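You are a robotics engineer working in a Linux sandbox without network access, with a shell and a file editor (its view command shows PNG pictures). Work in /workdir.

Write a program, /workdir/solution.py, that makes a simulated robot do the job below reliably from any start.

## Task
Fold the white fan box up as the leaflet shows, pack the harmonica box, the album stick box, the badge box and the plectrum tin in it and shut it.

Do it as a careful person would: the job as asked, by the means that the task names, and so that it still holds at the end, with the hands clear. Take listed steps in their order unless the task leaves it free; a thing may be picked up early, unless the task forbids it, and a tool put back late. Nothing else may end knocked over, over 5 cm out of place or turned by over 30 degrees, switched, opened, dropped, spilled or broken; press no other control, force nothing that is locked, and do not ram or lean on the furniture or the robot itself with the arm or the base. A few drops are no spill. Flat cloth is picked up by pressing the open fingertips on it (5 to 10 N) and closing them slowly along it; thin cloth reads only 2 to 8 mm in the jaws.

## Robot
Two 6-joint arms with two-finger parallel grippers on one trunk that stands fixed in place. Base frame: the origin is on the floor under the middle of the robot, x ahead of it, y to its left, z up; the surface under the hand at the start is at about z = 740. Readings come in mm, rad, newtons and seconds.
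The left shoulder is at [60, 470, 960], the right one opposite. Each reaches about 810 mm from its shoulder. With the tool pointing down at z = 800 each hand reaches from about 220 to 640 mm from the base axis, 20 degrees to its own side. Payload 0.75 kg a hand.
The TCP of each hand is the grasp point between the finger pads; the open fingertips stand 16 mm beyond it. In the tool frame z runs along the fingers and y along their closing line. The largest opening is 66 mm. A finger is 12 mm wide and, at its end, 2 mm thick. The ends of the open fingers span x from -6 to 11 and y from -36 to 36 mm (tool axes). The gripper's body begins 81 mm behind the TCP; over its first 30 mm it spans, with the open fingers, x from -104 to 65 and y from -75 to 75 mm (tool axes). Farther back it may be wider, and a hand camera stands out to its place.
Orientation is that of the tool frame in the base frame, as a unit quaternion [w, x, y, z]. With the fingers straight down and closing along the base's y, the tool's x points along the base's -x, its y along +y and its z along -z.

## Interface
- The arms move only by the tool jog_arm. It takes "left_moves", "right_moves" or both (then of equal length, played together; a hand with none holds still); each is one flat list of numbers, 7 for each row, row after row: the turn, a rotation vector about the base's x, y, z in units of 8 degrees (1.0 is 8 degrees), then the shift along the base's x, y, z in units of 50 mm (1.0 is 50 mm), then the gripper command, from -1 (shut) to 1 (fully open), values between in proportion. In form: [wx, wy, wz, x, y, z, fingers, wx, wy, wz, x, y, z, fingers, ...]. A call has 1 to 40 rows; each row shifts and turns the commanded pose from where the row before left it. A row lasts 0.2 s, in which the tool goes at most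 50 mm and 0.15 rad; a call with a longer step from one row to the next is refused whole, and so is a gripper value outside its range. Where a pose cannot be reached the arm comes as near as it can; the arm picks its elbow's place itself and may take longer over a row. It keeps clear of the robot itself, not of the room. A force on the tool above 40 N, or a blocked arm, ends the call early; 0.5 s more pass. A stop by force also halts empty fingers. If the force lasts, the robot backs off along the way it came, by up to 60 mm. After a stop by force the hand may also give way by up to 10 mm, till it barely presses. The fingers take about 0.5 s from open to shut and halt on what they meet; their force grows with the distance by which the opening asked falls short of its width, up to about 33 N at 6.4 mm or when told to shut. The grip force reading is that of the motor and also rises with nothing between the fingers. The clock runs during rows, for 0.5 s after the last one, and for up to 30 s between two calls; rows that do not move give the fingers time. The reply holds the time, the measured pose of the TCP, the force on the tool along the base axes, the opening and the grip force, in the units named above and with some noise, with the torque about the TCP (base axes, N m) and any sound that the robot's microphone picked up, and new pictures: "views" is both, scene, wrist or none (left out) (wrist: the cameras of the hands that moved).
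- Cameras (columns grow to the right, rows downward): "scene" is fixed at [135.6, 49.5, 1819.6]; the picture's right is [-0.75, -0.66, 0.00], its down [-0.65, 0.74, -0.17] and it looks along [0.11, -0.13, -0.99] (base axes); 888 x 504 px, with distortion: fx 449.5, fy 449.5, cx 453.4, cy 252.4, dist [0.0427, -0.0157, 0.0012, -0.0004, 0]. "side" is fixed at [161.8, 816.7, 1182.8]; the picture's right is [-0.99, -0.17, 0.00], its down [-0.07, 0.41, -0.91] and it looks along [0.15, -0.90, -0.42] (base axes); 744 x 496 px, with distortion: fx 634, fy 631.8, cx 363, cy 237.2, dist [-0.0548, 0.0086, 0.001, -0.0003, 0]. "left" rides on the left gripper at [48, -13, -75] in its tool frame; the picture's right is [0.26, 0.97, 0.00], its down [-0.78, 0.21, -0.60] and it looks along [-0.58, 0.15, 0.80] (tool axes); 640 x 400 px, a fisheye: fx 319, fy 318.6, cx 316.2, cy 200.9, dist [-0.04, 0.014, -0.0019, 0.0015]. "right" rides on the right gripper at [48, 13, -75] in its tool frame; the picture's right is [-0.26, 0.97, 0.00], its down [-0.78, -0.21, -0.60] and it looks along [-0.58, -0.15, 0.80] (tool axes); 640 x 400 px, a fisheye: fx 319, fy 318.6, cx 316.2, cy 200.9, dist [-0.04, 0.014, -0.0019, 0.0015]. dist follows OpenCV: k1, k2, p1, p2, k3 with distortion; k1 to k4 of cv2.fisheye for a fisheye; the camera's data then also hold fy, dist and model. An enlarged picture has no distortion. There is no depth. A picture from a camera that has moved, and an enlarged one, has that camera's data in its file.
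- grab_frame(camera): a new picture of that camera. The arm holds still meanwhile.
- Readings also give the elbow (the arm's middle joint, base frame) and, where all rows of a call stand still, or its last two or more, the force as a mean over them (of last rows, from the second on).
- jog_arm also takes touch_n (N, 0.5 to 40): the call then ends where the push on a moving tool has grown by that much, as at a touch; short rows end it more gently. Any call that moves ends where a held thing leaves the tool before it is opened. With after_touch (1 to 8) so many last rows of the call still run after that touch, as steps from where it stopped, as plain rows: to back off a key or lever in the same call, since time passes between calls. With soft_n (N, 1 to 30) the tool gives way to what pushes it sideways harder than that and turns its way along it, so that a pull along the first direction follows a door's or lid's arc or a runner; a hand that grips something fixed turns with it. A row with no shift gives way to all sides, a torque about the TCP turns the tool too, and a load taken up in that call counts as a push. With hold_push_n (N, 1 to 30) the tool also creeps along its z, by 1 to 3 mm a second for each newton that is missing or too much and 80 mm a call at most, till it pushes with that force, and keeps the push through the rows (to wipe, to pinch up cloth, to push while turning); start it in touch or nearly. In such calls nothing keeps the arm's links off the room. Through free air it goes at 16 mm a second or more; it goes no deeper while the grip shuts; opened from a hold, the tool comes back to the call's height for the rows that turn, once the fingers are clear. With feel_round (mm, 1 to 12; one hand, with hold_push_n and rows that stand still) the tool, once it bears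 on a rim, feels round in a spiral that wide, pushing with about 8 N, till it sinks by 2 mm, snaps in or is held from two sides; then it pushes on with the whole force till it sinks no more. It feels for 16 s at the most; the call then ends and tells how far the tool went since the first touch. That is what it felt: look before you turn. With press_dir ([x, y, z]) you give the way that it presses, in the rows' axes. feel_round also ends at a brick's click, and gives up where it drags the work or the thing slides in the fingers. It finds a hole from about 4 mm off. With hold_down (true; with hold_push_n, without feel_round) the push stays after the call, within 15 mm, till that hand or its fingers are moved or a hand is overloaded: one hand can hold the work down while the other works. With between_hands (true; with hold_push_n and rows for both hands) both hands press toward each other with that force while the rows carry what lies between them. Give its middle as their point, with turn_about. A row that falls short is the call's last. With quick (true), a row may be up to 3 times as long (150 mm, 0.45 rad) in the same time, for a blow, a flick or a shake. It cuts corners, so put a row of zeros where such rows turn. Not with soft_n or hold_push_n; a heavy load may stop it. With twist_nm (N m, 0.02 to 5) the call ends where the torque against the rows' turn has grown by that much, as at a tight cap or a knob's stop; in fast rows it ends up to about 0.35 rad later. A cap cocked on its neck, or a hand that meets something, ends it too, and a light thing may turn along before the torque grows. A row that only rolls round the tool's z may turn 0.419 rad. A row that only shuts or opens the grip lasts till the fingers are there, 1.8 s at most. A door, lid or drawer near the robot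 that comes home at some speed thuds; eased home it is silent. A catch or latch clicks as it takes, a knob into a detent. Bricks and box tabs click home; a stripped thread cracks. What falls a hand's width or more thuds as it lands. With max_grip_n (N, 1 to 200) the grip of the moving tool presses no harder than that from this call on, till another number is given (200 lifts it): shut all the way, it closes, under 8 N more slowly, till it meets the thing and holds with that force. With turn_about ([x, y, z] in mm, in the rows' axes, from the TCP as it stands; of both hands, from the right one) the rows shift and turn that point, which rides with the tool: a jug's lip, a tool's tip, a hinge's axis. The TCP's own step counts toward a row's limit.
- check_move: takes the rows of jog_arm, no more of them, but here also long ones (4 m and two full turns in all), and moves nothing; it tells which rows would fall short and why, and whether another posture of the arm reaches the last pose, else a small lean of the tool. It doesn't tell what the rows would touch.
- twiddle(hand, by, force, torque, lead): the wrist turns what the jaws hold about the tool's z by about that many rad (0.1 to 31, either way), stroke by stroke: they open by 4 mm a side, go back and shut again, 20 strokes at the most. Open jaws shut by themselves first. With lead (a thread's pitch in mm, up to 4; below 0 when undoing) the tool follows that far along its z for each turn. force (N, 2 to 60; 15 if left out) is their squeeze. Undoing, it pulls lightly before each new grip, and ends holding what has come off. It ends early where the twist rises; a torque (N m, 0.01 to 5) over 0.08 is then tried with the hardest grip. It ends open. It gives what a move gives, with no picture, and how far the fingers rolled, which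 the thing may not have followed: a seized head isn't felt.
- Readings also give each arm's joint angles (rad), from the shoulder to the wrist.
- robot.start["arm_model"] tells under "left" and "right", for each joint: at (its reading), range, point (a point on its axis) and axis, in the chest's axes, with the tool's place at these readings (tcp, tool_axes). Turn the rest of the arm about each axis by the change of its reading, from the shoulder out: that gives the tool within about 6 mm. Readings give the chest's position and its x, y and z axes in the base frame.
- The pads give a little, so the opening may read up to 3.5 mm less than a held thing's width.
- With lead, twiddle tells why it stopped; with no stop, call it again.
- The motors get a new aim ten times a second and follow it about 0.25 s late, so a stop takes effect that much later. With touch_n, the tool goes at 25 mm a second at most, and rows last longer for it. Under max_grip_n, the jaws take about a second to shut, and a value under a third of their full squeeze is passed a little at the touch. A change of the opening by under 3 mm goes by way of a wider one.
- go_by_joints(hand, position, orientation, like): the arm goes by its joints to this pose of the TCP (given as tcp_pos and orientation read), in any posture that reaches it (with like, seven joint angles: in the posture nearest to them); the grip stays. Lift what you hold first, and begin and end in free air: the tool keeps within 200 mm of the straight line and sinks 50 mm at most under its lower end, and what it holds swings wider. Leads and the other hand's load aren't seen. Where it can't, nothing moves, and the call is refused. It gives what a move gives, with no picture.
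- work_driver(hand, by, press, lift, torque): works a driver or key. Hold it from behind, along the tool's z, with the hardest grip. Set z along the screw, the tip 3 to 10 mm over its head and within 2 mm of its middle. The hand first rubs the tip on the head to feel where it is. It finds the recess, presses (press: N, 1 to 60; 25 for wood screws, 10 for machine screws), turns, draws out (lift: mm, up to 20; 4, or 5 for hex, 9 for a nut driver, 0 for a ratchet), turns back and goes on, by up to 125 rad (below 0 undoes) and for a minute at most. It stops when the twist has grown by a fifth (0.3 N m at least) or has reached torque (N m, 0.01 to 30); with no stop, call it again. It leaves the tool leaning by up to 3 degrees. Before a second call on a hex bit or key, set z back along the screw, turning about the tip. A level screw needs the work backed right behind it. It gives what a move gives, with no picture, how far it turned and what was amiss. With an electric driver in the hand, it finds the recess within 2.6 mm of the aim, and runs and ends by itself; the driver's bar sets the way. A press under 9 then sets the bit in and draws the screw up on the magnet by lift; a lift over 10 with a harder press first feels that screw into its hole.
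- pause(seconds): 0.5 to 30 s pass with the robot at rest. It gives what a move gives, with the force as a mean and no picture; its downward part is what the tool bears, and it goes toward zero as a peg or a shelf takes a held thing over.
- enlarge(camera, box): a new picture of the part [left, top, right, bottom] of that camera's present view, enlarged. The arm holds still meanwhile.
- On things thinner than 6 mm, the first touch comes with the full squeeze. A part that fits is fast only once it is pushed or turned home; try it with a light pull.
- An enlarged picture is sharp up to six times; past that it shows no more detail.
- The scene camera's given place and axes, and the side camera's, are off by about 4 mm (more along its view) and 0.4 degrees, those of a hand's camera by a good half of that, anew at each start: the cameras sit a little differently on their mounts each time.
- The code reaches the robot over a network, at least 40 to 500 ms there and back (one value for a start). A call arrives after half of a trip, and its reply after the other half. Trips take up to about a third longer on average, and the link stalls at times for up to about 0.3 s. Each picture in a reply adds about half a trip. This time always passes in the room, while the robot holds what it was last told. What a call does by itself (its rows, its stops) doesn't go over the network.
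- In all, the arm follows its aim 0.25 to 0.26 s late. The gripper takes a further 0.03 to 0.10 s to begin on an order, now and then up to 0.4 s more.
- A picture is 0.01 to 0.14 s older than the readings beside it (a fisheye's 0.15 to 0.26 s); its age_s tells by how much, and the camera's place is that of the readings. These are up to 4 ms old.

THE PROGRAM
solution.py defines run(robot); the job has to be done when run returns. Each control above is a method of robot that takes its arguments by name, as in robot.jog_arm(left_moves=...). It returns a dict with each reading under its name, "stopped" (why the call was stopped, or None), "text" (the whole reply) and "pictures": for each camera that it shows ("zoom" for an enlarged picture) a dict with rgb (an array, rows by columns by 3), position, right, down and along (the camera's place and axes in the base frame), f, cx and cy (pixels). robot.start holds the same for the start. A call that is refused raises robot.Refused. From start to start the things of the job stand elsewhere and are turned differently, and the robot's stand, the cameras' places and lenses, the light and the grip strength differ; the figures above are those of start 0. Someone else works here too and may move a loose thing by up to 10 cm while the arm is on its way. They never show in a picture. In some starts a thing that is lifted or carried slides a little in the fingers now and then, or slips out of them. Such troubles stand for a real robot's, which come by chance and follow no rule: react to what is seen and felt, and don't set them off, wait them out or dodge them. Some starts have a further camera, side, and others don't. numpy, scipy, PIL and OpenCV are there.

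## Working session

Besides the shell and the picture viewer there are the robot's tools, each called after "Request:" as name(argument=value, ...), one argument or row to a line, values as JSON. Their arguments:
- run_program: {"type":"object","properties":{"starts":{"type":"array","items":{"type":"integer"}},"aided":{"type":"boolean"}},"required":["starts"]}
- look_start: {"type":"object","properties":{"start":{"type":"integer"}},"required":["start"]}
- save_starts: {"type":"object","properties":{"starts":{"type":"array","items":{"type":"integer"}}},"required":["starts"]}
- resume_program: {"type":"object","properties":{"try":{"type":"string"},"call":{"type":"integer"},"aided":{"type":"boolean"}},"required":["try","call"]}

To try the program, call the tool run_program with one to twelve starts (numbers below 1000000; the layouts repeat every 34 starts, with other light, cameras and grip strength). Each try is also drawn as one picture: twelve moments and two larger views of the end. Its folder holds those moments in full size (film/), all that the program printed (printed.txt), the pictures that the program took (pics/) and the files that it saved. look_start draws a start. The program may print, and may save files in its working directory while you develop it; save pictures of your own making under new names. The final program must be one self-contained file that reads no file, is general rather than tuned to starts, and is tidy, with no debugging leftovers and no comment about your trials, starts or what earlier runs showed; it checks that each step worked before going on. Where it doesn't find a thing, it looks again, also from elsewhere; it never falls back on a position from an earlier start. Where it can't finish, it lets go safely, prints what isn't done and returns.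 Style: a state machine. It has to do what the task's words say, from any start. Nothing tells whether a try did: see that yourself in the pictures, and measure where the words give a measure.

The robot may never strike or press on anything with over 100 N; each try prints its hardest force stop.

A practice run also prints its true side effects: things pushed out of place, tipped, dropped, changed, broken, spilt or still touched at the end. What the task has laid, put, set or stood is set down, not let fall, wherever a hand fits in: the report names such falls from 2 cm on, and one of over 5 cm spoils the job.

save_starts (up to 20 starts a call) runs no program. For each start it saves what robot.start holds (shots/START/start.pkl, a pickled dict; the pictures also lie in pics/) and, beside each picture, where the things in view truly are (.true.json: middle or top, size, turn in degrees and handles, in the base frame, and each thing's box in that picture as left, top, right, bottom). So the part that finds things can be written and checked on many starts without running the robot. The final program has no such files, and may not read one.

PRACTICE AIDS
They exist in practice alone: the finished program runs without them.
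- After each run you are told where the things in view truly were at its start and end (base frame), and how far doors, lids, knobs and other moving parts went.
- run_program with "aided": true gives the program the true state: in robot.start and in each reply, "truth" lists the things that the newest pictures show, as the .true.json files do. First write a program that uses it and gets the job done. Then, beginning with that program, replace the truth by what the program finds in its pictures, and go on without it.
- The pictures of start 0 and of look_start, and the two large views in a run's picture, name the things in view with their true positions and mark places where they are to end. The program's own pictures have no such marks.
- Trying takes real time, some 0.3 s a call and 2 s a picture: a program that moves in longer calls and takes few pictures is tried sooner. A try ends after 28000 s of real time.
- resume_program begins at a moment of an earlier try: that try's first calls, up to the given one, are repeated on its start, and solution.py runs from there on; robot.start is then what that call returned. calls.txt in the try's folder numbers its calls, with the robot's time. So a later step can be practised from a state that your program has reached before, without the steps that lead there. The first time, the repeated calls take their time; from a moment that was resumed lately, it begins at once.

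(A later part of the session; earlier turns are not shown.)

Request:
run_program(
  starts=[36,41,49,50,67,45,10,17,29,16,28,44],
  aided=true,
)

```text
start 36: the program ran to its end; ended at 1034 s after 613 calls; force stops 0; side effects: none; picture: runs/075_start36/film.png
truly, at the start (base frame, mm): white fan box middle [512.0, -179.0, 750.0], turned 0.0 degrees; harmonica box middle [495.0, 246.0, 760.0], turned 3.0 degrees; white fan box inside top [512.0, -177.0, 752.0], turned 0.0 degrees; album stick box middle [593.0, -449.0, 758.0], turned -171.0 degrees; badge box middle [382.0, -465.0, 758.0], turned 117.0 degrees; plectrum tin middle [365.0, 171.0, 758.0], turned -11.0 degrees; white fan box left lid wing middle [408.0, 14.0, 750.0], turned to 0.0 degrees (shut 90.0, open 0.0); white fan box left back ear middle [398.0, -82.0, 750.0], turned to 0.0 degrees (shut 90.0, open 0.0); white fan box wall top middle [512.0, -305.0, 750.0], turned to -0.0 degrees (shut 90.0, open 0.0); white fan box left front ear middle [397.0, -276.0, 750.0], turned to -0.0 degrees (shut 90.0, open 0.0); white fan box inner wall middle [512.0, -333.0, 750.0], turned to -0.0 degrees (shut 90.0, open 0.0); white fan box front wall middle [512.0, -276.0, 750.0], turned to -0.0 degrees (shut 90.0, open 0.0); white fan box lid middle [512.0, 11.0, 750.0], turned to 0.0 degrees (shut 90.0, open 0.0); white fan box left side middle [397.0, -179.0, 750.0], turned to 0.0 degrees (shut 90.0, open 0.0); white fan box back wall middle [512.0, -81.0, 750.0], turned to -0.0 degrees (shut 90.0, open 0.0); white fan box lid flap middle [512.0, 98.0, 750.0], turned to 0.0 degrees (shut 90.0, open 0.0)
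truly, at the end (base frame, mm): white fan box middle [413.0, -88.0, 750.0], turned 0.0 degrees; harmonica box middle [415.0, -37.0, 763.0], turned 0.0 degrees; white fan box inside top [413.0, -86.0, 752.0], turned 0.0 degrees; album stick box middle [406.0, -108.0, 761.0], turned -92.0 degrees; badge box middle [363.0, -94.0, 761.0], turned 90.0 degrees; plectrum tin middle [461.0, -98.0, 761.0], turned -122.0 degrees; white fan box left side middle [325.0, -88.0, 776.0], turned to 91.1 degrees (shut 90.0, open 0.0); white fan box left front ear middle [354.0, -156.0, 775.0], turned to 89.6 degrees (shut 90.0, open 0.0); white fan box left lid wing middle [329.0, -84.0, 782.0], turned to 89.4 degrees (shut 90.0, open 0.0); white fan box wall top middle [413.0, -157.0, 802.0], turned to 87.0 degrees (shut 90.0, open 0.0); white fan box front wall middle [413.0, -160.0, 776.0], turned to 89.5 degrees (shut 90.0, open 0.0); white fan box lid flap middle [413.0, -148.0, 781.0], turned to 87.3 degrees (shut 90.0, open 0.0); white fan box inner wall middle [413.0, -153.0, 777.0], turned to 92.2 degrees (shut 90.0, open 0.0); white fan box left back ear middle [353.0, -20.0, 775.0], turned to 89.5 degrees (shut 90.0, open 0.0); white fan box lid middle [413.0, -81.0, 802.0], turned to 92.4 degrees (shut 90.0, open 0.0); white fan box back wall middle [413.0, -15.0, 776.0], turned to 87.5 degrees (shut 90.0, open 0.0)
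truly, parts that move: white fan box left lid wing turns from 90 (shut) to 0 (open) degrees: 0 at the start, 0 to 172 on the way, 89.4 at the end; white fan box left back ear turns from 90 (shut) to 0 (open) degrees: 0 at the start, -1.3 to 172 on the way, 89.5 at the end; white fan box wall top turns from 90 (shut) to 0 (open) degrees: -0 at the start, -0 to 98.3 on the way, 87 at the end; white fan box left front ear turns from 90 (shut) to 0 (open) degrees: -0 at the start, -1.3 to 135.6 on the way, 89.6 at the end; white fan box inner wall turns from 90 (shut) to 0 (open) degrees: -0 at the start, -0.5 to 109.3 on the way, 92.2 at the end; white fan box front wall turns from 90 (shut) to 0 (open) degrees: -0 at the start, -0 to 99.5 on the way, 89.5 at the end; white fan box lid turns from 90 (shut) to 0 (open) degrees: 0 at the start, -1.3 to 92.4 on the way, 92.4 at the end; white fan box left side turns from 90 (shut) to 0 (open) degrees: 0 at the start, 0 to 91.5 on the way, 91.1 at the end
pack: the fingers do not get round the harmonica box
pack: the fingers do not get round the harmonica box
pack: the left hand is not where it was sent
pack: the left hand is not where it was sent
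pack: the left hand is not where it was sent
pack: the left hand is not where it was sent
pack: the harmonica box does not come down where it should
The box is folded, packed and shut.

start 41: the program ran to its end; ended at 675 s after 364 calls; force stops 0; side effects: none; picture: runs/075_start41/film.png
truly, at the start (base frame, mm): white fan box middle [359.0, -27.0, 750.0], turned 0.0 degrees; harmonica box middle [221.0, 310.0, 760.0], turned -81.0 degrees; white fan box inside top [359.0, -26.0, 752.0], turned 0.0 degrees; album stick box middle [428.0, -358.0, 758.0], turned -93.0 degrees; badge box middle [247.0, -367.0, 758.0], turned 174.0 degrees; plectrum tin middle [479.0, 354.0, 758.0], turned -131.0 degrees; white fan box front wall middle [359.0, -125.0, 750.0], turned to -0.0 degrees (shut 90.0, open 0.0); white fan box wall top middle [358.0, -153.0, 750.0], turned to -0.0 degrees (shut 90.0, open 0.0); white fan box inner wall middle [358.0, -182.0, 750.0], turned to -0.0 degrees (shut 90.0, open 0.0); white fan box left front ear middle [244.0, -124.0, 750.0], turned to -0.0 degrees (shut 90.0, open 0.0); white fan box left side middle [244.0, -27.0, 750.0], turned to 0.0 degrees (shut 90.0, open 0.0); white fan box right front ear middle [473.0, -125.0, 750.0], turned to -0.0 degrees (shut 90.0, open 0.0); packing project board middle [344.0, 32.0, 744.0], turned -90.0 degrees; white fan box right side middle [474.0, -28.0, 750.0], turned to 0.0 degrees (shut 90.0, open 0.0); white fan box lid middle [360.0, 162.0, 750.0], turned to 0.0 degrees (shut 90.0, open 0.0); white fan box left lid wing middle [256.0, 165.0, 750.0], turned to 0.0 degrees (shut 90.0, open 0.0)
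truly, at the end (base frame, mm): white fan box middle [390.0, -83.0, 750.0], turned 0.0 degrees; harmonica box middle [394.0, -38.0, 763.0], turned 180.0 degrees; white fan box inside top [390.0, -81.0, 752.0], turned 0.0 degrees; album stick box middle [385.0, -100.0, 761.0], turned -91.0 degrees; badge box middle [336.0, -92.0, 761.0], turned 179.0 degrees; plectrum tin middle [444.0, -103.0, 761.0], turned 115.0 degrees; white fan box left front ear middle [329.0, -151.0, 776.0], turned to 89.6 degrees (shut 90.0, open 0.0); white fan box left side middle [300.0, -82.0, 776.0], turned to 89.3 degrees (shut 90.0, open 0.0); white fan box left lid wing middle [305.0, -78.0, 782.0], turned to 89.5 degrees (shut 90.0, open 0.0); white fan box wall top middle [389.0, -151.0, 802.0], turned to 85.7 degrees (shut 90.0, open 0.0); white fan box front wall middle [389.0, -154.0, 776.0], turned to 89.5 degrees (shut 90.0, open 0.0); white fan box lid flap middle [389.0, -143.0, 780.0], turned to 87.0 degrees (shut 90.0, open 0.0); white fan box inner wall middle [389.0, -147.0, 777.0], turned to 93.5 degrees (shut 90.0, open 0.0); white fan box left back ear middle [329.0, -14.0, 776.0], turned to 89.6 degrees (shut 90.0, open 0.0); white fan box lid middle [390.0, -76.0, 801.0], turned to 92.7 degrees (shut 90.0, open 0.0); packing project board middle [343.0, 31.0, 744.0], turned -90.0 degrees
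truly, parts that move: white fan box front wall turns from 90 (shut) to 0 (open) degrees: -0 at the start, -0 to 99.9 on the way, 89.5 at the end; white fan box wall top turns from 90 (shut) to 0 (open) degrees: -0 at the start, -0 to 98.1 on the way, 85.7 at the end; white fan box inner wall turns from 90 (shut) to 0 (open) degrees: -0 at the start, -0.1 to 108.5 on the way, 93.5 at the end; white fan box left front ear turns from 90 (shut) to 0 (open) degrees: -0 at the start, -1 to 135.9 on the way, 89.6 at the end; white fan box left side turns from 90 (shut) to 0 (open) degrees: 0 at the start, 0 to 90.3 on the way, 89.3 at the end; white fan box right front ear turns from 90 (shut) to 0 (open) degrees: -0 at the start, -0.3 to 135 on the way, 89.6 at the end; white fan box right side turns from 90 (shut) to 0 (open) degrees: 0 at the start, 0 to 90.2 on the way, 89.3 at the end; white fan box lid turns from 90 (shut) to 0 (open) degrees: 0 at the start, -0.9 to 92.7 on the way, 92.7 at the end
The box is folded, packed and shut.

start 49: the program ran to its end; ended at 859 s after 363 calls; force stops 0; side effects: none; picture: runs/075_start49/film.png
truly, at the start (base frame, mm): white fan box middle [404.0, -12.0, 750.0], turned 0.0 degrees; harmonica box middle [501.0, 370.0, 760.0], turned 167.0 degrees; white fan box inside top [404.0, -10.0, 752.0], turned 0.0 degrees; album stick box middle [244.0, -244.0, 758.0], turned -103.0 degrees; badge box middle [383.0, -252.0, 758.0], turned 143.0 degrees; plectrum tin middle [315.0, 319.0, 758.0], turned 5.0 degrees; white fan box left front ear middle [289.0, -108.0, 750.0], turned to -0.0 degrees (shut 90.0, open 0.0); white fan box wall top middle [403.0, -138.0, 750.0], turned to -0.0 degrees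 (shut 90.0, open 0.0); white fan box inner wall middle [403.0, -166.0, 750.0], turned to -0.0 degrees (shut 90.0, open 0.0); white fan box front wall middle [403.0, -109.0, 750.0], turned to -0.0 degrees (shut 90.0, open 0.0); white fan box left side middle [289.0, -11.0, 750.0], turned to 0.0 degrees (shut 90.0, open 0.0); white fan box left lid wing middle [302.0, 181.0, 750.0], turned to 0.0 degrees (shut 90.0, open 0.0); white fan box right front ear middle [518.0, -110.0, 750.0], turned to -0.0 degrees (shut 90.0, open 0.0); white fan box left back ear middle [290.0, 86.0, 750.0], turned to 0.0 degrees (shut 90.0, open 0.0); white fan box lid middle [405.0, 177.0, 750.0], turned to 0.0 degrees (shut 90.0, open 0.0); packing project board middle [389.0, 47.0, 744.0], turned -90.0 degrees
truly, at the end (base frame, mm): white fan box middle [400.0, -79.0, 750.0], turned 1.0 degrees; harmonica box middle [404.0, -32.0, 763.0], turned -178.0 degrees; white fan box inside top [400.0, -77.0, 752.0], turned 1.0 degrees; album stick box middle [394.0, -92.0, 761.0], turned -89.0 degrees; badge box middle [348.0, -91.0, 761.0], turned -179.0 degrees; plectrum tin middle [450.0, -90.0, 761.0], turned -125.0 degrees; white fan box left front ear middle [342.0, -149.0, 776.0], turned to 89.6 degrees (shut 90.0, open 0.0); white fan box left side middle [311.0, -81.0, 776.0], turned to 89.4 degrees (shut 90.0, open 0.0); white fan box left lid wing middle [316.0, -77.0, 781.0], turned to 89.4 degrees (shut 90.0, open 0.0); white fan box wall top middle [402.0, -147.0, 802.0], turned to 85.6 degrees (shut 90.0, open 0.0); white fan box front wall middle [402.0, -151.0, 776.0], turned to 89.5 degrees (shut 90.0, open 0.0); white fan box inner wall middle [402.0, -144.0, 777.0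], turned to 93.6 degrees (shut 90.0, open 0.0); white fan box lid flap middle [402.0, -139.0, 779.0], turned to 86.6 degrees (shut 90.0, open 0.0); white fan box left back ear middle [338.0, -12.0, 776.0], turned to 89.6 degrees (shut 90.0, open 0.0); white fan box lid middle [400.0, -72.0, 801.0], turned to 93.1 degrees (shut 90.0, open 0.0); packing project board middle [389.0, 47.0, 744.0], turned -90.0 degrees
truly, parts that move: white fan box left front ear turns from 90 (shut) to 0 (open) degrees: -0 at the start, -1 to 138 on the way, 89.6 at the end; white fan box wall top turns from 90 (shut) to 0 (open) degrees: -0 at the start, -0 to 98.1 on the way, 85.6 at the end; white fan box inner wall turns from 90 (shut) to 0 (open) degrees: -0 at the start, -0.9 to 108.1 on the way, 93.6 at the end; white fan box front wall turns from 90 (shut) to 0 (open) degrees: -0 at the start, -0 to 100 on the way, 89.5 at the end; white fan box left side turns from 90 (shut) to 0 (open) degrees: 0 at the start, 0 to 90 on the way, 89.4 at the end; white fan box left lid wing turns from 90 (shut) to 0 (open) degrees: 0 at the start, 0 to 172 on the way, 89.4 at the end; white fan box right front ear turns from 90 (shut) to 0 (open) degrees: -0 at the start, -0.9 to 137.9 on the way, 89.6 at the end; white fan box left back ear turns from 90 (shut) to 0 (open) degrees: 0 at the start, -1 to 172 on the way, 89.6 at the end
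The box is folded, packed and shut.

start 50: the program ran to its end; ended at 903 s after 394 calls; force stops 0; side effects: none; picture: runs/075_start50/film.png
truly, at the start (base frame, mm): white fan box middle [352.0, -26.0, 750.0], turned 0.0 degrees; harmonica box middle [426.0, 330.0, 760.0], turned -152.0 degrees; white fan box inside top [352.0, -24.0, 752.0], turned 0.0 degrees; album stick box middle [465.0, -314.0, 758.0], turned -162.0 degrees; badge box middle [217.0, -307.0, 758.0], turned 101.0 degrees; plectrum tin middle [314.0, 319.0, 758.0], turned 42.0 degrees; white fan box lid middle [351.0, 163.0, 750.0], turned to 0.0 degrees (shut 90.0, open 0.0); white fan box right lid wing middle [455.0, 166.0, 750.0], turned to 0.0 degrees (shut 90.0, open 0.0); white fan box back wall middle [352.0, 71.0, 750.0], turned to -0.0 degrees (shut 90.0, open 0.0); white fan box lid flap middle [351.0, 251.0, 750.0], turned to 0.0 degrees (shut 90.0, open 0.0); white fan box right back ear middle [466.0, 71.0, 750.0], turned to 0.0 degrees (shut 90.0, open 0.0); white fan box left lid wing middle [248.0, 166.0, 750.0], turned to 0.0 degrees (shut 90.0, open 0.0); packing project board middle [337.0, 33.0, 744.0], turned -90.0 degrees; white fan box wall top middle [352.0, -152.0, 750.0], turned to -0.0 degrees (shut 90.0, open 0.0); white fan box front wall middle [352.0, -123.0, 750.0], turned to -0.0 degrees (shut 90.0, open 0.0); white fan box inner wall middle [352.0, -181.0, 750.0], turned to -0.0 degrees (shut 90.0, open 0.0)
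truly, at the end (base frame, mm): white fan box middle [395.0, -73.0, 750.0], turned 3.0 degrees; harmonica box middle [396.0, -27.0, 763.0], turned 3.0 degrees; white fan box inside top [395.0, -71.0, 752.0], turned 3.0 degrees; album stick box middle [392.0, -90.0, 761.0], turned -88.0 degrees; badge box middle [342.0, -87.0, 761.0], turned 93.0 degrees; plectrum tin middle [446.0, -86.0, 761.0], turned 149.0 degrees; white fan box left front ear middle [338.0, -144.0, 776.0], turned to 89.6 degrees (shut 90.0, open 0.0); white fan box left side middle [306.0, -77.0, 776.0], turned to 89.4 degrees (shut 90.0, open 0.0); white fan box left lid wing middle [310.0, -72.0, 781.0], turned to 89.8 degrees (shut 90.0, open 0.0); white fan box wall top middle [398.0, -141.0, 802.0], turned to 85.2 degrees (shut 90.0, open 0.0); white fan box front wall middle [399.0, -145.0, 776.0], turned to 89.5 degrees (shut 90.0, open 0.0); white fan box inner wall middle [398.0, -137.0, 777.0], turned to 94.0 degrees (shut 90.0, open 0.0); white fan box lid flap middle [398.0, -133.0, 779.0], turned to 86.6 degrees (shut 90.0, open 0.0); white fan box left back ear middle [331.0, -7.0, 776.0], turned to 89.8 degrees (shut 90.0, open 0.0); white fan box lid middle [395.0, -66.0, 801.0], turned to 93.2 degrees (shut 90.0, open 0.0); packing project board middle [336.0, 32.0, 744.0], turned -90.0 degrees
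truly, parts that move: white fan box lid turns from 90 (shut) to 0 (open) degrees: 0 at the start, -1 to 93.2 on the way, 93.2 at the end; white fan box right lid wing turns from 90 (shut) to 0 (open) degrees: 0 at the start, 0 to 172 on the way, 94.6 at the end; white fan box back wall turns from 90 (shut) to 0 (open) degrees: -0 at the start, -0.2 to 90.6 on the way, 87.1 at the end; white fan box lid flap turns from 90 (shut) to 0 (open) degrees: 0 at the start, 0 to 121.6 on the way, 86.6 at the end; white fan box right back ear turns from 90 (shut) to 0 (open) degrees: 0 at the start, -0.3 to 172 on the way, 89.4 at the end; white fan box left lid wing turns from 90 (shut) to 0 (open) degrees: 0 at the start, 0 to 172 on the way, 89.8 at the end; white fan box wall top turns from 90 (shut) to 0 (open) degrees: -0 at the start, -0 to 98.2 on the way, 85.2 at the end; white fan box front wall turns from 90 (shut) to 0 (open) degrees: -0 at the start, -0 to 97.1 on the way, 89.5 at the end
pack: the album stick box is not squarely between the fingers
The box is folded, packed and shut.

start 67: the program ran to its end; ended at 510 s after 253 calls; force stops 0; side effects: none; picture: runs/075_start67/film.png
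truly, at the start (base frame, mm): white fan box middle [412.0, -129.0, 750.0], turned 0.0 degrees; harmonica box middle [437.0, 259.0, 760.0], turned 109.0 degrees; white fan box inside top [412.0, -127.0, 752.0], turned 0.0 degrees; album stick box middle [541.0, -389.0, 758.0], turned 84.0 degrees; badge box middle [269.0, -382.0, 758.0], turned -34.0 degrees; plectrum tin middle [272.0, 222.0, 758.0], turned -108.0 degrees; white fan box left lid wing middle [308.0, 64.0, 750.0], turned to 0.0 degrees (shut 90.0, open 0.0); white fan box left back ear middle [298.0, -32.0, 750.0], turned to 0.0 degrees (shut 90.0, open 0.0); white fan box lid middle [412.0, 61.0, 750.0], turned to 0.0 degrees (shut 90.0, open 0.0); white fan box back wall middle [412.0, -31.0, 750.0], turned to -0.0 degrees (shut 90.0, open 0.0); packing project board middle [397.0, -70.0, 744.0], turned -90.0 degrees; white fan box lid flap middle [412.0, 148.0, 750.0], turned to 0.0 degrees (shut 90.0, open 0.0); white fan box inner wall middle [412.0, -283.0, 750.0], turned to -0.0 degrees (shut 90.0, open 0.0); white fan box wall top middle [412.0, -255.0, 750.0], turned to -0.0 degrees (shut 90.0, open 0.0); white fan box left side middle [297.0, -129.0, 750.0], turned to 0.0 degrees (shut 90.0, open 0.0); white fan box right lid wing middle [516.0, 64.0, 750.0], turned to 0.0 degrees (shut 90.0, open 0.0)
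truly, at the end (base frame, mm): white fan box middle [396.0, -93.0, 750.0], turned 0.0 degrees; harmonica box middle [527.0, 261.0, 760.0], turned -90.0 degrees; white fan box inside top [396.0, -92.0, 752.0], turned 0.0 degrees; album stick box middle [541.0, -389.0, 758.0], turned 84.0 degrees; badge box middle [269.0, -382.0, 758.0], turned -34.0 degrees; plectrum tin middle [272.0, 222.0, 758.0], turned -108.0 degrees; white fan box left lid wing middle [310.0, 90.0, 799.0], turned to 89.6 degrees (shut 90.0, open 0.0); white fan box lid flap middle [395.0, 166.0, 816.0], turned to 49.5 degrees (shut 90.0, open 0.0); white fan box lid middle [395.0, 92.0, 780.0], turned to -0.2 degrees (shut 90.0, open 0.0); white fan box left back ear middle [334.0, -27.0, 777.0], turned to 92.6 degrees (shut 90.0, open 0.0); white fan box right lid wing middle [478.0, 90.0, 799.0], turned to 94.0 degrees (shut 90.0, open 0.0); white fan box back wall middle [395.0, 3.0, 757.0], turned to 14.7 degrees (shut 90.0, open 0.0); white fan box left front ear middle [336.0, -162.0, 777.0], turned to 89.6 degrees (shut 90.0, open 0.0); white fan box left side middle [306.0, -94.0, 776.0], turned to 88.9 degrees (shut 90.0, open 0.0); green patch plug middle [529.0, 371.0, 747.0], turned -109.0 degrees; white fan box right back ear middle [456.0, -26.0, 777.0], turned to 91.6 degrees (shut 90.0, open 0.0)
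truly, parts that move: white fan box left lid wing turns from 90 (shut) to 0 (open) degrees: 0 at the start, 0 to 172 on the way, 89.6 at the end; white fan box left back ear turns from 90 (shut) to 0 (open) degrees: 0 at the start, -0.8 to 172 on the way, 92.6 at the end; white fan box lid turns from 90 (shut) to 0 (open) degrees: 0 at the start, -1.1 to 11.2 on the way, -0.2 at the end; white fan box back wall turns from 90 (shut) to 0 (open) degrees: -0 at the start, -0.2 to 14.7 on the way, 14.7 at the end; white fan box lid flap turns from 90 (shut) to 0 (open) degrees: 0 at the start, 0 to 100 on the way, 49.5 at the end; white fan box inner wall turns from 90 (shut) to 0 (open) degrees: -0 at the start, -0.5 to 108.4 on the way, 97.6 at the end; white fan box wall top turns from 90 (shut) to 0 (open) degrees: -0 at the start, -0 to 98.4 on the way, 81.5 at the end; white fan box left side turns from 90 (shut) to 0 (open) degrees: 0 at the start, 0 to 90.5 on the way, 88.9 at the end
pack: a hand fell short of its aim
while letting go: a hand fell short of its aim
while letting go: a hand fell short of its aim
while letting go: a hand fell short of its aim
while letting go: a hand fell short of its aim
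while letting go: a hand fell short of its aim
while letting go: a hand fell short of its aim
Not done: the box is folded but not fully packed, and not shut.

start 45: the program ran to its end; ended at 797 s after 389 calls; force stops 0; side effects: none; picture: runs/075_start45/film.png
truly, at the start (base frame, mm): white fan box middle [362.0, -129.0, 750.0], turned 0.0 degrees; harmonica box middle [463.0, 232.0, 760.0], turned -79.0 degrees; white fan box inside top [362.0, -127.0, 752.0], turned 0.0 degrees; album stick box middle [466.0, -382.0, 758.0], turned 31.0 degrees; badge box middle [334.0, -435.0, 758.0], turned -24.0 degrees; plectrum tin middle [259.0, 216.0, 758.0], turned -91.0 degrees; white fan box front wall middle [362.0, -226.0, 750.0], turned to -0.0 degrees (shut 90.0, open 0.0); white fan box wall top middle [362.0, -255.0, 750.0], turned to -0.0 degrees (shut 90.0, open 0.0); white fan box inner wall middle [362.0, -283.0, 750.0], turned to -0.0 degrees (shut 90.0, open 0.0); white fan box left front ear middle [247.0, -226.0, 750.0], turned to -0.0 degrees (shut 90.0, open 0.0); white fan box right front ear middle [476.0, -226.0, 750.0], turned to -0.0 degrees (shut 90.0, open 0.0); white fan box left side middle [247.0, -129.0, 750.0], turned to 0.0 degrees (shut 90.0, open 0.0); white fan box right side middle [477.0, -129.0, 750.0], turned to 0.0 degrees (shut 90.0, open 0.0); packing project board middle [347.0, -70.0, 744.0], turned -90.0 degrees; white fan box back wall middle [362.0, -32.0, 750.0], turned to -0.0 degrees (shut 90.0, open 0.0); white fan box left lid wing middle [258.0, 64.0, 750.0], turned to 0.0 degrees (shut 90.0, open 0.0)
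truly, at the end (base frame, mm): white fan box middle [398.0, -94.0, 750.0], turned 1.0 degrees; harmonica box middle [401.0, -52.0, 763.0], turned 180.0 degrees; white fan box inside top [398.0, -92.0, 752.0], turned 1.0 degrees; album stick box middle [394.0, -110.0, 761.0], turned 91.0 degrees; badge box middle [348.0, -105.0, 761.0], turned 1.0 degrees; plectrum tin middle [449.0, -107.0, 761.0], turned 2.0 degrees; white fan box left side middle [309.0, -95.0, 776.0], turned to 89.3 degrees (shut 90.0, open 0.0); white fan box left front ear middle [339.0, -163.0, 776.0], turned to 89.6 degrees (shut 90.0, open 0.0); white fan box left lid wing middle [313.0, -91.0, 782.0], turned to 89.6 degrees (shut 90.0, open 0.0); white fan box wall top middle [399.0, -162.0, 802.0], turned to 87.3 degrees (shut 90.0, open 0.0); white fan box front wall middle [399.0, -165.0, 776.0], turned to 89.4 degrees (shut 90.0, open 0.0); white fan box lid flap middle [399.0, -154.0, 780.0], turned to 87.1 degrees (shut 90.0, open 0.0); white fan box inner wall middle [399.0, -158.0, 777.0], turned to 91.9 degrees (shut 90.0, open 0.0); white fan box left back ear middle [337.0, -26.0, 776.0], turned to 89.6 degrees (shut 90.0, open 0.0); packing project board middle [346.0, -70.0, 744.0], turned -90.0 degrees; white fan box lid middle [398.0, -86.0, 801.0], turned to 92.6 degrees (shut 90.0, open 0.0)
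truly, parts that move: white fan box front wall turns from 90 (shut) to 0 (open) degrees: -0 at the start, -0 to 99.4 on the way, 89.4 at the end; white fan box wall top turns from 90 (shut) to 0 (open) degrees: -0 at the start, -0 to 98.1 on the way, 87.3 at the end; white fan box inner wall turns from 90 (shut) to 0 (open) degrees: -0 at the start, -0.6 to 108 on the way, 91.9 at the end; white fan box left front ear turns from 90 (shut) to 0 (open) degrees: -0 at the start, -1 to 137.9 on the way, 89.6 at the end; white fan box right front ear turns from 90 (shut) to 0 (open) degrees: -0 at the start, -0.8 to 137.7 on the way, 89.6 at the end; white fan box left side turns from 90 (shut) to 0 (open) degrees: 0 at the start, 0 to 90.5 on the way, 89.3 at the end; white fan box right side turns from 90 (shut) to 0 (open) degrees: 0 at the start, 0 to 90.4 on the way, 89.3 at the end; white fan box back wall turns from 90 (shut) to 0 (open) degrees: -0 at the start, -0.2 to 90.6 on the way, 87.1 at the end
The box is folded, packed and shut.

start 10: the program ran to its end; ended at 624 s after 342 calls; force stops 0; side effects: none; picture: runs/075_start10/film.png
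truly, at the start (base frame, mm): white fan box middle [412.0, -79.0, 750.0], turned 0.0 degrees; harmonica box middle [516.0, 343.0, 760.0], turned 159.0 degrees; white fan box inside top [412.0, -77.0, 752.0], turned 0.0 degrees; album stick box middle [450.0, -363.0, 758.0], turned 125.0 degrees; badge box middle [258.0, -253.0, 758.0], turned 36.0 degrees; plectrum tin middle [316.0, 269.0, 758.0], turned 77.0 degrees; white fan box wall top middle [412.0, -205.0, 750.0], turned to -0.0 degrees (shut 90.0, open 0.0); white fan box front wall middle [412.0, -176.0, 750.0], turned to -0.0 degrees (shut 90.0, open 0.0); white fan box inner wall middle [412.0, -233.0, 750.0], turned to -0.0 degrees (shut 90.0, open 0.0); white fan box left front ear middle [297.0, -176.0, 750.0], turned to -0.0 degrees (shut 90.0, open 0.0); white fan box left side middle [297.0, -79.0, 750.0], turned to 0.0 degrees (shut 90.0, open 0.0); white fan box right front ear middle [526.0, -176.0, 750.0], turned to -0.0 degrees (shut 90.0, open 0.0); white fan box left lid wing middle [308.0, 114.0, 750.0], turned to 0.0 degrees (shut 90.0, open 0.0); white fan box left back ear middle [298.0, 18.0, 750.0], turned to 0.0 degrees (shut 90.0, open 0.0); packing project board middle [397.0, -20.0, 744.0], turned -90.0 degrees; white fan box right side middle [527.0, -79.0, 750.0], turned to 0.0 degrees (shut 90.0, open 0.0)
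truly, at the end (base frame, mm): white fan box middle [401.0, -79.0, 750.0], turned 1.0 degrees; harmonica box middle [409.0, -32.0, 763.0], turned -178.0 degrees; white fan box inside top [401.0, -77.0, 752.0], turned 1.0 degrees; album stick box middle [398.0, -96.0, 761.0], turned -89.0 degrees; badge box middle [349.0, -91.0, 761.0], turned 1.0 degrees; plectrum tin middle [455.0, -95.0, 761.0], turned 146.0 degrees; white fan box left front ear middle [342.0, -148.0, 776.0], turned to 89.6 degrees (shut 90.0, open 0.0); white fan box left side middle [312.0, -80.0, 776.0], turned to 89.2 degrees (shut 90.0, open 0.0); white fan box left lid wing middle [317.0, -76.0, 783.0], turned to 89.5 degrees (shut 90.0, open 0.0); white fan box wall top middle [402.0, -148.0, 802.0], turned to 80.7 degrees (shut 90.0, open 0.0); white fan box front wall middle [402.0, -151.0, 776.0], turned to 89.5 degrees (shut 90.0, open 0.0); white fan box lid flap middle [402.0, -139.0, 781.0], turned to 87.5 degrees (shut 90.0, open 0.0); white fan box inner wall middle [402.0, -144.0, 777.0], turned to 98.3 degrees (shut 90.0, open 0.0); white fan box left back ear middle [340.0, -11.0, 776.0], turned to 89.7 degrees (shut 90.0, open 0.0); white fan box lid middle [401.0, -72.0, 802.0], turned to 92.2 degrees (shut 90.0, open 0.0); white fan box right front ear middle [462.0, -147.0, 776.0], turned to 89.6 degrees (shut 90.0, open 0.0)
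truly, parts that move: white fan box wall top turns from 90 (shut) to 0 (open) degrees: -0 at the start, -0 to 98 on the way, 80.7 at the end; white fan box front wall turns from 90 (shut) to 0 (open) degrees: -0 at the start, -0 to 101.3 on the way, 89.5 at the end; white fan box inner wall turns from 90 (shut) to 0 (open) degrees: -0 at the start, -0.2 to 108.4 on the way, 98.3 at the end; white fan box left front ear turns from 90 (shut) to 0 (open) degrees: -0 at the start, -0.9 to 137.3 on the way, 89.6 at the end; white fan box left side turns from 90 (shut) to 0 (open) degrees: 0 at the start, 0 to 90.4 on the way, 89.2 at the end; white fan box right front ear turns from 90 (shut) to 0 (open) degrees: -0 at the start, -0 to 138.3 on the way, 89.6 at the end; white fan box left lid wing turns from 90 (shut) to 0 (open) degrees: 0 at the start, 0 to 172 on the way, 89.5 at the end; white fan box left back ear turns from 90 (shut) to 0 (open) degrees: 0 at the start, -0.9 to 172 on the way, 89.7 at the end
The box is folded, packed and shut.

start 17: the program ran to its end; ended at 628 s after 357 calls; force stops 0; side effects: none; picture: runs/075_start17/film.png
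truly, at the start (base frame, mm): white fan box middle [412.0, -29.0, 750.0], turned 0.0 degrees; harmonica box middle [530.0, 324.0, 760.0], turned 35.0 degrees; white fan box inside top [412.0, -27.0, 752.0], turned 0.0 degrees; album stick box middle [305.0, -240.0, 758.0], turned -167.0 degrees; badge box middle [343.0, -362.0, 758.0], turned -151.0 degrees; plectrum tin middle [290.0, 321.0, 758.0], turned 70.0 degrees; white fan box left front ear middle [297.0, -126.0, 750.0], turned to -0.0 degrees (shut 90.0, open 0.0); white fan box front wall middle [412.0, -126.0, 750.0], turned to -0.0 degrees (shut 90.0, open 0.0); white fan box lid middle [412.0, 161.0, 750.0], turned to 0.0 degrees (shut 90.0, open 0.0); white fan box wall top middle [412.0, -155.0, 750.0], turned to -0.0 degrees (shut 90.0, open 0.0); white fan box left lid wing middle [308.0, 164.0, 750.0], turned to 0.0 degrees (shut 90.0, open 0.0); white fan box inner wall middle [412.0, -183.0, 750.0], turned to -0.0 degrees (shut 90.0, open 0.0); white fan box lid flap middle [412.0, 248.0, 750.0], turned to 0.0 degrees (shut 90.0, open 0.0); white fan box left side middle [297.0, -29.0, 750.0], turned to 0.0 degrees (shut 90.0, open 0.0); white fan box back wall middle [412.0, 69.0, 750.0], turned to -0.0 degrees (shut 90.0, open 0.0); white fan box left back ear middle [298.0, 68.0, 750.0], turned to 0.0 degrees (shut 90.0, open 0.0)
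truly, at the end (base frame, mm): white fan box middle [403.0, -79.0, 750.0], turned 0.0 degrees; harmonica box middle [407.0, -35.0, 763.0], turned 0.0 degrees; white fan box inside top [403.0, -77.0, 752.0], turned 0.0 degrees; album stick box middle [399.0, -96.0, 761.0], turned -91.0 degrees; badge box middle [350.0, -92.0, 761.0], turned -180.0 degrees; plectrum tin middle [453.0, -95.0, 761.0], turned -43.0 degrees; white fan box left front ear middle [343.0, -147.0, 776.0], turned to 89.6 degrees (shut 90.0, open 0.0); white fan box left side middle [314.0, -79.0, 776.0], turned to 89.2 degrees (shut 90.0, open 0.0); white fan box left lid wing middle [319.0, -75.0, 782.0], turned to 89.6 degrees (shut 90.0, open 0.0); white fan box wall top middle [404.0, -147.0, 802.0], turned to 81.3 degrees (shut 90.0, open 0.0); white fan box front wall middle [404.0, -151.0, 776.0], turned to 89.5 degrees (shut 90.0, open 0.0); white fan box lid flap middle [403.0, -139.0, 780.0], turned to 87.3 degrees (shut 90.0, open 0.0); white fan box inner wall middle [403.0, -143.0, 777.0], turned to 97.8 degrees (shut 90.0, open 0.0); white fan box left back ear middle [343.0, -10.0, 776.0], turned to 89.6 degrees (shut 90.0, open 0.0); white fan box lid middle [403.0, -72.0, 802.0], turned to 92.4 degrees (shut 90.0, open 0.0); white fan box right front ear middle [464.0, -147.0, 776.0], turned to 89.6 degrees (shut 90.0, open 0.0)
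truly, parts that move: white fan box left front ear turns from 90 (shut) to 0 (open) degrees: -0 at the start, -1.1 to 135.9 on the way, 89.6 at the end; white fan box front wall turns from 90 (shut) to 0 (open) degrees: -0 at the start, -0 to 98.6 on the way, 89.5 at the end; white fan box lid turns from 90 (shut) to 0 (open) degrees: 0 at the start, -1.2 to 92.4 on the way, 92.4 at the end; white fan box wall top turns from 90 (shut) to 0 (open) degrees: -0 at the start, -0 to 98.4 on the way, 81.3 at the end; white fan box left lid wing turns from 90 (shut) to 0 (open) degrees: 0 at the start, 0 to 172 on the way, 89.6 at the end; white fan box inner wall turns from 90 (shut) to 0 (open) degrees: -0 at the start, -0 to 109.1 on the way, 97.8 at the end; white fan box lid flap turns from 90 (shut) to 0 (open) degrees: 0 at the start, 0 to 123.1 on the way, 87.3 at the end; white fan box left side turns from 90 (shut) to 0 (open) degrees: 0 at the start, 0 to 90.5 on the way, 89.2 at the end
The box is folded, packed and shut.

start 29: the program ran to its end; ended at 773 s after 385 calls; force stops 0; side effects: none; picture: runs/075_start29/film.png
truly, at the start (base frame, mm): white fan box middle [369.0, -29.0, 750.0], turned 0.0 degrees; harmonica box middle [414.0, 364.0, 760.0], turned -91.0 degrees; white fan box inside top [369.0, -27.0, 752.0], turned 0.0 degrees; album stick box middle [248.0, -231.0, 758.0], turned -94.0 degrees; badge box middle [270.0, -334.0, 758.0], turned -105.0 degrees; plectrum tin middle [503.0, 360.0, 758.0], turned -153.0 degrees; white fan box inner wall middle [369.0, -183.0, 750.0], turned to -0.0 degrees (shut 90.0, open 0.0); white fan box wall top middle [369.0, -155.0, 750.0], turned to -0.0 degrees (shut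 90.0, open 0.0); white fan box front wall middle [369.0, -126.0, 750.0], turned to -0.0 degrees (shut 90.0, open 0.0); white fan box right front ear middle [484.0, -126.0, 750.0], turned to -0.0 degrees (shut 90.0, open 0.0); white fan box left front ear middle [255.0, -126.0, 750.0], turned to -0.0 degrees (shut 90.0, open 0.0); white fan box left lid wing middle [265.0, 163.0, 750.0], turned to 0.0 degrees (shut 90.0, open 0.0); white fan box lid middle [369.0, 160.0, 750.0], turned to 0.0 degrees (shut 90.0, open 0.0); white fan box lid flap middle [369.0, 248.0, 750.0], turned to 0.0 degrees (shut 90.0, open 0.0); white fan box back wall middle [369.0, 68.0, 750.0], turned to -0.0 degrees (shut 90.0, open 0.0); white fan box left back ear middle [254.0, 68.0, 750.0], turned to 0.0 degrees (shut 90.0, open 0.0)
truly, at the end (base frame, mm): white fan box middle [385.0, -87.0, 750.0], turned 0.0 degrees; harmonica box middle [390.0, -43.0, 763.0], turned 180.0 degrees; white fan box inside top [385.0, -85.0, 752.0], turned 0.0 degrees; album stick box middle [382.0, -103.0, 761.0], turned -91.0 degrees; badge box middle [333.0, -97.0, 761.0], turned -91.0 degrees; plectrum tin middle [440.0, -104.0, 761.0], turned 57.0 degrees; white fan box left front ear middle [325.0, -155.0, 776.0], turned to 89.6 degrees (shut 90.0, open 0.0); white fan box left side middle [296.0, -86.0, 776.0], turned to 89.2 degrees (shut 90.0, open 0.0); white fan box left lid wing middle [301.0, -83.0, 783.0], turned to 89.5 degrees (shut 90.0, open 0.0); white fan box wall top middle [385.0, -155.0, 802.0], turned to 82.9 degrees (shut 90.0, open 0.0); white fan box lid flap middle [385.0, -147.0, 782.0], turned to 87.9 degrees (shut 90.0, open 0.0); white fan box front wall middle [385.0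, -159.0, 776.0], turned to 89.5 degrees (shut 90.0, open 0.0); white fan box inner wall middle [385.0, -152.0, 777.0], turned to 96.2 degrees (shut 90.0, open 0.0); white fan box left back ear middle [325.0, -18.0, 776.0], turned to 89.6 degrees (shut 90.0, open 0.0); white fan box lid middle [385.0, -80.0, 802.0], turned to 91.7 degrees (shut 90.0, open 0.0); white fan box right front ear middle [445.0, -155.0, 776.0], turned to 89.6 degrees (shut 90.0, open 0.0)
truly, parts that move: white fan box inner wall turns from 90 (shut) to 0 (open) degrees: -0 at the start, -0.3 to 108 on the way, 96.2 at the end; white fan box wall top turns from 90 (shut) to 0 (open) degrees: -0 at the start, -0 to 98.3 on the way, 82.9 at the end; white fan box front wall turns from 90 (shut) to 0 (open) degrees: -0 at the start, -0 to 98.8 on the way, 89.5 at the end; white fan box right front ear turns from 90 (shut) to 0 (open) degrees: -0 at the start, -0 to 134.9 on the way, 89.6 at the end; white fan box left front ear turns from 90 (shut) to 0 (open) degrees: -0 at the start, -1.2 to 134.8 on the way, 89.6 at the end; white fan box left lid wing turns from 90 (shut) to 0 (open) degrees: 0 at the start, 0 to 172 on the way, 89.5 at the end; white fan box lid turns from 90 (shut) to 0 (open) degrees: 0 at the start, -1 to 91.7 on the way, 91.7 at the end; white fan box lid flap turns from 90 (shut) to 0 (open) degrees: 0 at the start, 0 to 121.8 on the way, 87.9 at the end
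pack: stopped in row 15 (left hand): the held thing left the tool; the commanded pose is now the measured one
The box is folded, packed and shut.

start 16: the program ran to its end; ended at 678 s after 373 calls; force stops 0; side effects: none; picture: runs/075_start16/film.png
truly, at the start (base frame, mm): white fan box middle [352.0, -26.0, 750.0], turned 0.0 degrees; harmonica box middle [426.0, 330.0, 760.0], turned -152.0 degrees; white fan box inside top [352.0, -24.0, 752.0], turned 0.0 degrees; album stick box middle [465.0, -314.0, 758.0], turned -162.0 degrees; badge box middle [217.0, -307.0, 758.0], turned 101.0 degrees; plectrum tin middle [314.0, 319.0, 758.0], turned 42.0 degrees; white fan box inner wall middle [352.0, -181.0, 750.0], turned to -0.0 degrees (shut 90.0, open 0.0); white fan box wall top middle [352.0, -152.0, 750.0], turned to -0.0 degrees (shut 90.0, open 0.0); white fan box left back ear middle [237.0, 70.0, 750.0], turned to 0.0 degrees (shut 90.0, open 0.0); white fan box front wall middle [352.0, -123.0, 750.0], turned to -0.0 degrees (shut 90.0, open 0.0); white fan box left lid wing middle [248.0, 166.0, 750.0], turned to 0.0 degrees (shut 90.0, open 0.0); white fan box left front ear middle [237.0, -124.0, 750.0], turned to -0.0 degrees (shut 90.0, open 0.0); white fan box back wall middle [352.0, 71.0, 750.0], turned to -0.0 degrees (shut 90.0, open 0.0); white fan box lid middle [351.0, 163.0, 750.0], turned to 0.0 degrees (shut 90.0, open 0.0); packing project board middle [337.0, 33.0, 744.0], turned -90.0 degrees; white fan box left side middle [237.0, -26.0, 750.0], turned to 0.0 degrees (shut 90.0, open 0.0)
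truly, at the end (base frame, mm): white fan box middle [389.0, -73.0, 750.0], turned 1.0 degrees; harmonica box middle [393.0, -26.0, 763.0], turned -179.0 degrees; white fan box inside top [389.0, -72.0, 752.0], turned 1.0 degrees; album stick box middle [384.0, -92.0, 761.0], turned -90.0 degrees; badge box middle [337.0, -85.0, 761.0], turned 91.0 degrees; plectrum tin middle [436.0, -87.0, 761.0], turned -93.0 degrees; white fan box left front ear middle [329.0, -142.0, 776.0], turned to 89.6 degrees (shut 90.0, open 0.0); white fan box left side middle [299.0, -74.0, 776.0], turned to 89.3 degrees (shut 90.0, open 0.0); white fan box left lid wing middle [304.0, -70.0, 782.0], turned to 90.2 degrees (shut 90.0, open 0.0); white fan box wall top middle [389.0, -142.0, 802.0], turned to 85.6 degrees (shut 90.0, open 0.0); white fan box front wall middle [389.0, -145.0, 776.0], turned to 89.5 degrees (shut 90.0, open 0.0); white fan box lid flap middle [389.0, -134.0, 780.0], turned to 87.0 degrees (shut 90.0, open 0.0); white fan box inner wall middle [389.0, -138.0, 777.0], turned to 93.6 degrees (shut 90.0, open 0.0); white fan box left back ear middle [327.0, -6.0, 776.0], turned to 89.6 degrees (shut 90.0, open 0.0); white fan box lid middle [389.0, -66.0, 801.0], turned to 92.7 degrees (shut 90.0, open 0.0); packing project board middle [336.0, 33.0, 744.0], turned -90.0 degrees
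truly, parts that move: white fan box inner wall turns from 90 (shut) to 0 (open) degrees: -0 at the start, -0.6 to 108.4 on the way, 93.6 at the end; white fan box wall top turns from 90 (shut) to 0 (open) degrees: -0 at the start, -0 to 98.3 on the way, 85.6 at the end; white fan box left back ear turns from 90 (shut) to 0 (open) degrees: 0 at the start, -1 to 172 on the way, 89.6 at the end; white fan box front wall turns from 90 (shut) to 0 (open) degrees: -0 at the start, -0 to 101.9 on the way, 89.5 at the end; white fan box left lid wing turns from 90 (shut) to 0 (open) degrees: 0 at the start, 0 to 172 on the way, 90.2 at the end; white fan box left front ear turns from 90 (shut) to 0 (open) degrees: -0 at the start, -1 to 138.3 on the way, 89.6 at the end; white fan box back wall turns from 90 (shut) to 0 (open) degrees: -0 at the start, -0.2 to 90.6 on the way, 86.9 at the end; white fan box lid turns from 90 (shut) to 0 (open) degrees: 0 at the start, -1.1 to 92.7 on the way, 92.7 at the end
The box is folded, packed and shut.

start 28: the program ran to its end; ended at 655 s after 367 calls; force stops 0; side effects: none; picture: runs/075_start28/film.png
truly, at the start (base frame, mm): white fan box middle [408.0, -24.0, 750.0], turned 0.0 degrees; harmonica box middle [401.0, 333.0, 760.0], turned 58.0 degrees; white fan box inside top [408.0, -23.0, 752.0], turned 0.0 degrees; album stick box middle [417.0, -374.0, 755.0], turned 179.0 degrees; badge box middle [482.0, -309.0, 758.0], turned 76.0 degrees; plectrum tin middle [246.0, 251.0, 758.0], turned -91.0 degrees; white fan box left front ear middle [293.0, -122.0, 750.0], turned to -0.0 degrees (shut 90.0, open 0.0); white fan box wall top middle [408.0, -150.0, 750.0], turned to -0.0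 degrees (shut 90.0, open 0.0); white fan box front wall middle [408.0, -122.0, 750.0], turned to -0.0 degrees (shut 90.0, open 0.0); white fan box inner wall middle [408.0, -179.0, 750.0], turned to 0.0 degrees (shut 90.0, open 0.0); white fan box left side middle [293.0, -24.0, 750.0], turned to 0.0 degrees (shut 90.0, open 0.0); white fan box left back ear middle [293.0, 73.0, 750.0], turned to 0.0 degrees (shut 90.0, open 0.0); packing project board middle [393.0, 34.0, 744.0], turned -90.0 degrees; white fan box left lid wing middle [304.0, 168.0, 750.0], turned to 0.0 degrees (shut 90.0, open 0.0); white fan box right front ear middle [522.0, -122.0, 750.0], turned to -0.0 degrees (shut 90.0, open 0.0); white fan box back wall middle [408.0, 73.0, 750.0], turned to -0.0 degrees (shut 90.0, open 0.0)
truly, at the end (base frame, mm): white fan box middle [401.0, -80.0, 750.0], turned 0.0 degrees; harmonica box middle [406.0, -37.0, 763.0], turned -180.0 degrees; white fan box inside top [401.0, -78.0, 752.0], turned 0.0 degrees; album stick box middle [398.0, -96.0, 761.0], turned -91.0 degrees; badge box middle [350.0, -93.0, 761.0], turned 90.0 degrees; plectrum tin middle [455.0, -99.0, 761.0], turned -9.0 degrees; white fan box left front ear middle [341.0, -148.0, 776.0], turned to 89.6 degrees (shut 90.0, open 0.0); white fan box left side middle [312.0, -80.0, 776.0], turned to 89.3 degrees (shut 90.0, open 0.0); white fan box left lid wing middle [317.0, -76.0, 782.0], turned to 89.4 degrees (shut 90.0, open 0.0); white fan box wall top middle [401.0, -148.0, 802.0], turned to 87.2 degrees (shut 90.0, open 0.0); white fan box front wall middle [401.0, -152.0, 776.0], turned to 89.4 degrees (shut 90.0, open 0.0); white fan box lid flap middle [401.0, -140.0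, 780.0], turned to 87.1 degrees (shut 90.0, open 0.0); white fan box inner wall middle [401.0, -145.0, 777.0], turned to 92.0 degrees (shut 90.0, open 0.0); white fan box left back ear middle [341.0, -11.0, 776.0], turned to 89.5 degrees (shut 90.0, open 0.0); white fan box lid middle [401.0, -73.0, 801.0], turned to 92.6 degrees (shut 90.0, open 0.0); packing project board middle [392.0, 34.0, 744.0], turned -90.0 degrees
truly, parts that move: white fan box left front ear turns from 90 (shut) to 0 (open) degrees: -0 at the start, -0.9 to 139.9 on the way, 89.6 at the end; white fan box wall top turns from 90 (shut) to 0 (open) degrees: -0 at the start, -0 to 99.2 on the way, 87.2 at the end; white fan box front wall turns from 90 (shut) to 0 (open) degrees: -0 at the start, -0 to 101.3 on the way, 89.4 at the end; white fan box inner wall turns from 90 (shut) to 0 (open) degrees: 0 at the start, -0.1 to 107.9 on the way, 92 at the end; white fan box left side turns from 90 (shut) to 0 (open) degrees: 0 at the start, 0 to 90.5 on the way, 89.3 at the end; white fan box left back ear turns from 90 (shut) to 0 (open) degrees: 0 at the start, -0.9 to 172 on the way, 89.5 at the end; white fan box left lid wing turns from 90 (shut) to 0 (open) degrees: 0 at the start, 0 to 172 on the way, 89.4 at the end; white fan box right front ear turns from 90 (shut) to 0 (open) degrees: -0 at the start, -0.4 to 140.1 on the way, 89.6 at the end
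The box is folded, packed and shut.

start 44: the program ran to its end; ended at 612 s after 336 calls; force stops 0; side effects: none; picture: runs/075_start44/film.png
truly, at the start (base frame, mm): white fan box middle [412.0, -79.0, 750.0], turned 0.0 degrees; harmonica box middle [516.0, 343.0, 760.0], turned 159.0 degrees; white fan box inside top [412.0, -77.0, 752.0], turned 0.0 degrees; album stick box middle [450.0, -363.0, 758.0], turned 125.0 degrees; badge box middle [258.0, -253.0, 758.0], turned 36.0 degrees; plectrum tin middle [316.0, 269.0, 758.0], turned 77.0 degrees; white fan box left lid wing middle [308.0, 114.0, 750.0], turned to 0.0 degrees (shut 90.0, open 0.0); white fan box left back ear middle [298.0, 18.0, 750.0], turned to 0.0 degrees (shut 90.0, open 0.0); white fan box left front ear middle [297.0, -176.0, 750.0], turned to -0.0 degrees (shut 90.0, open 0.0); white fan box lid middle [412.0, 110.0, 750.0], turned to 0.0 degrees (shut 90.0, open 0.0); white fan box back wall middle [412.0, 18.0, 750.0], turned to -0.0 degrees (shut 90.0, open 0.0); white fan box left side middle [297.0, -79.0, 750.0], turned to 0.0 degrees (shut 90.0, open 0.0); white fan box front wall middle [412.0, -176.0, 750.0], turned to -0.0 degrees (shut 90.0, open 0.0); white fan box wall top middle [412.0, -205.0, 750.0], turned to -0.0 degrees (shut 90.0, open 0.0); white fan box inner wall middle [412.0, -233.0, 750.0], turned to -0.0 degrees (shut 90.0, open 0.0); packing project board middle [397.0, -20.0, 744.0], turned -90.0 degrees
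truly, at the end (base frame, mm): white fan box middle [404.0, -78.0, 750.0], turned 1.0 degrees; harmonica box middle [406.0, -34.0, 763.0], turned -179.0 degrees; white fan box inside top [404.0, -76.0, 752.0], turned 1.0 degrees; album stick box middle [399.0, -94.0, 761.0], turned -90.0 degrees; badge box middle [351.0, -89.0, 761.0], turned 0.0 degrees; plectrum tin middle [457.0, -96.0, 761.0], turned 167.0 degrees; white fan box left front ear middle [344.0, -147.0, 776.0], turned to 89.6 degrees (shut 90.0, open 0.0); white fan box left side middle [314.0, -79.0, 776.0], turned to 89.2 degrees (shut 90.0, open 0.0); white fan box left lid wing middle [319.0, -75.0, 783.0], turned to 89.5 degrees (shut 90.0, open 0.0); white fan box wall top middle [404.0, -146.0, 802.0], turned to 84.3 degrees (shut 90.0, open 0.0); white fan box lid flap middle [404.0, -138.0, 781.0], turned to 87.6 degrees (shut 90.0, open 0.0); white fan box front wall middle [404.0, -150.0, 776.0], turned to 89.5 degrees (shut 90.0, open 0.0); white fan box inner wall middle [404.0, -143.0, 777.0], turned to 94.9 degrees (shut 90.0, open 0.0); white fan box left back ear middle [342.0, -10.0, 776.0], turned to 89.6 degrees (shut 90.0, open 0.0); white fan box lid middle [404.0, -71.0, 802.0], turned to 92.1 degrees (shut 90.0, open 0.0); white fan box right front ear middle [464.0, -146.0, 776.0], turned to 89.6 degrees (shut 90.0, open 0.0)
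truly, parts that move: white fan box left lid wing turns from 90 (shut) to 0 (open) degrees: 0 at the start, 0 to 172 on the way, 89.5 at the end; white fan box left back ear turns from 90 (shut) to 0 (open) degrees: 0 at the start, -1 to 172 on the way, 89.6 at the end; white fan box left front ear turns from 90 (shut) to 0 (open) degrees: -0 at the start, -1 to 136.8 on the way, 89.6 at the end; white fan box lid turns from 90 (shut) to 0 (open) degrees: 0 at the start, -1.2 to 92.1 on the way, 92.1 at the end; white fan box back wall turns from 90 (shut) to 0 (open) degrees: -0 at the start, -0.2 to 90.6 on the way, 87.1 at the end; white fan box left side turns from 90 (shut) to 0 (open) degrees: 0 at the start, 0 to 90.4 on the way, 89.2 at the end; white fan box front wall turns from 90 (shut) to 0 (open) degrees: -0 at the start, -0 to 100 on the way, 89.5 at the end; white fan box wall top turns from 90 (shut) to 0 (open) degrees: -0 at the start, -0 to 98.3 on the way, 84.3 at the end
The box is folded, packed and shut.
```

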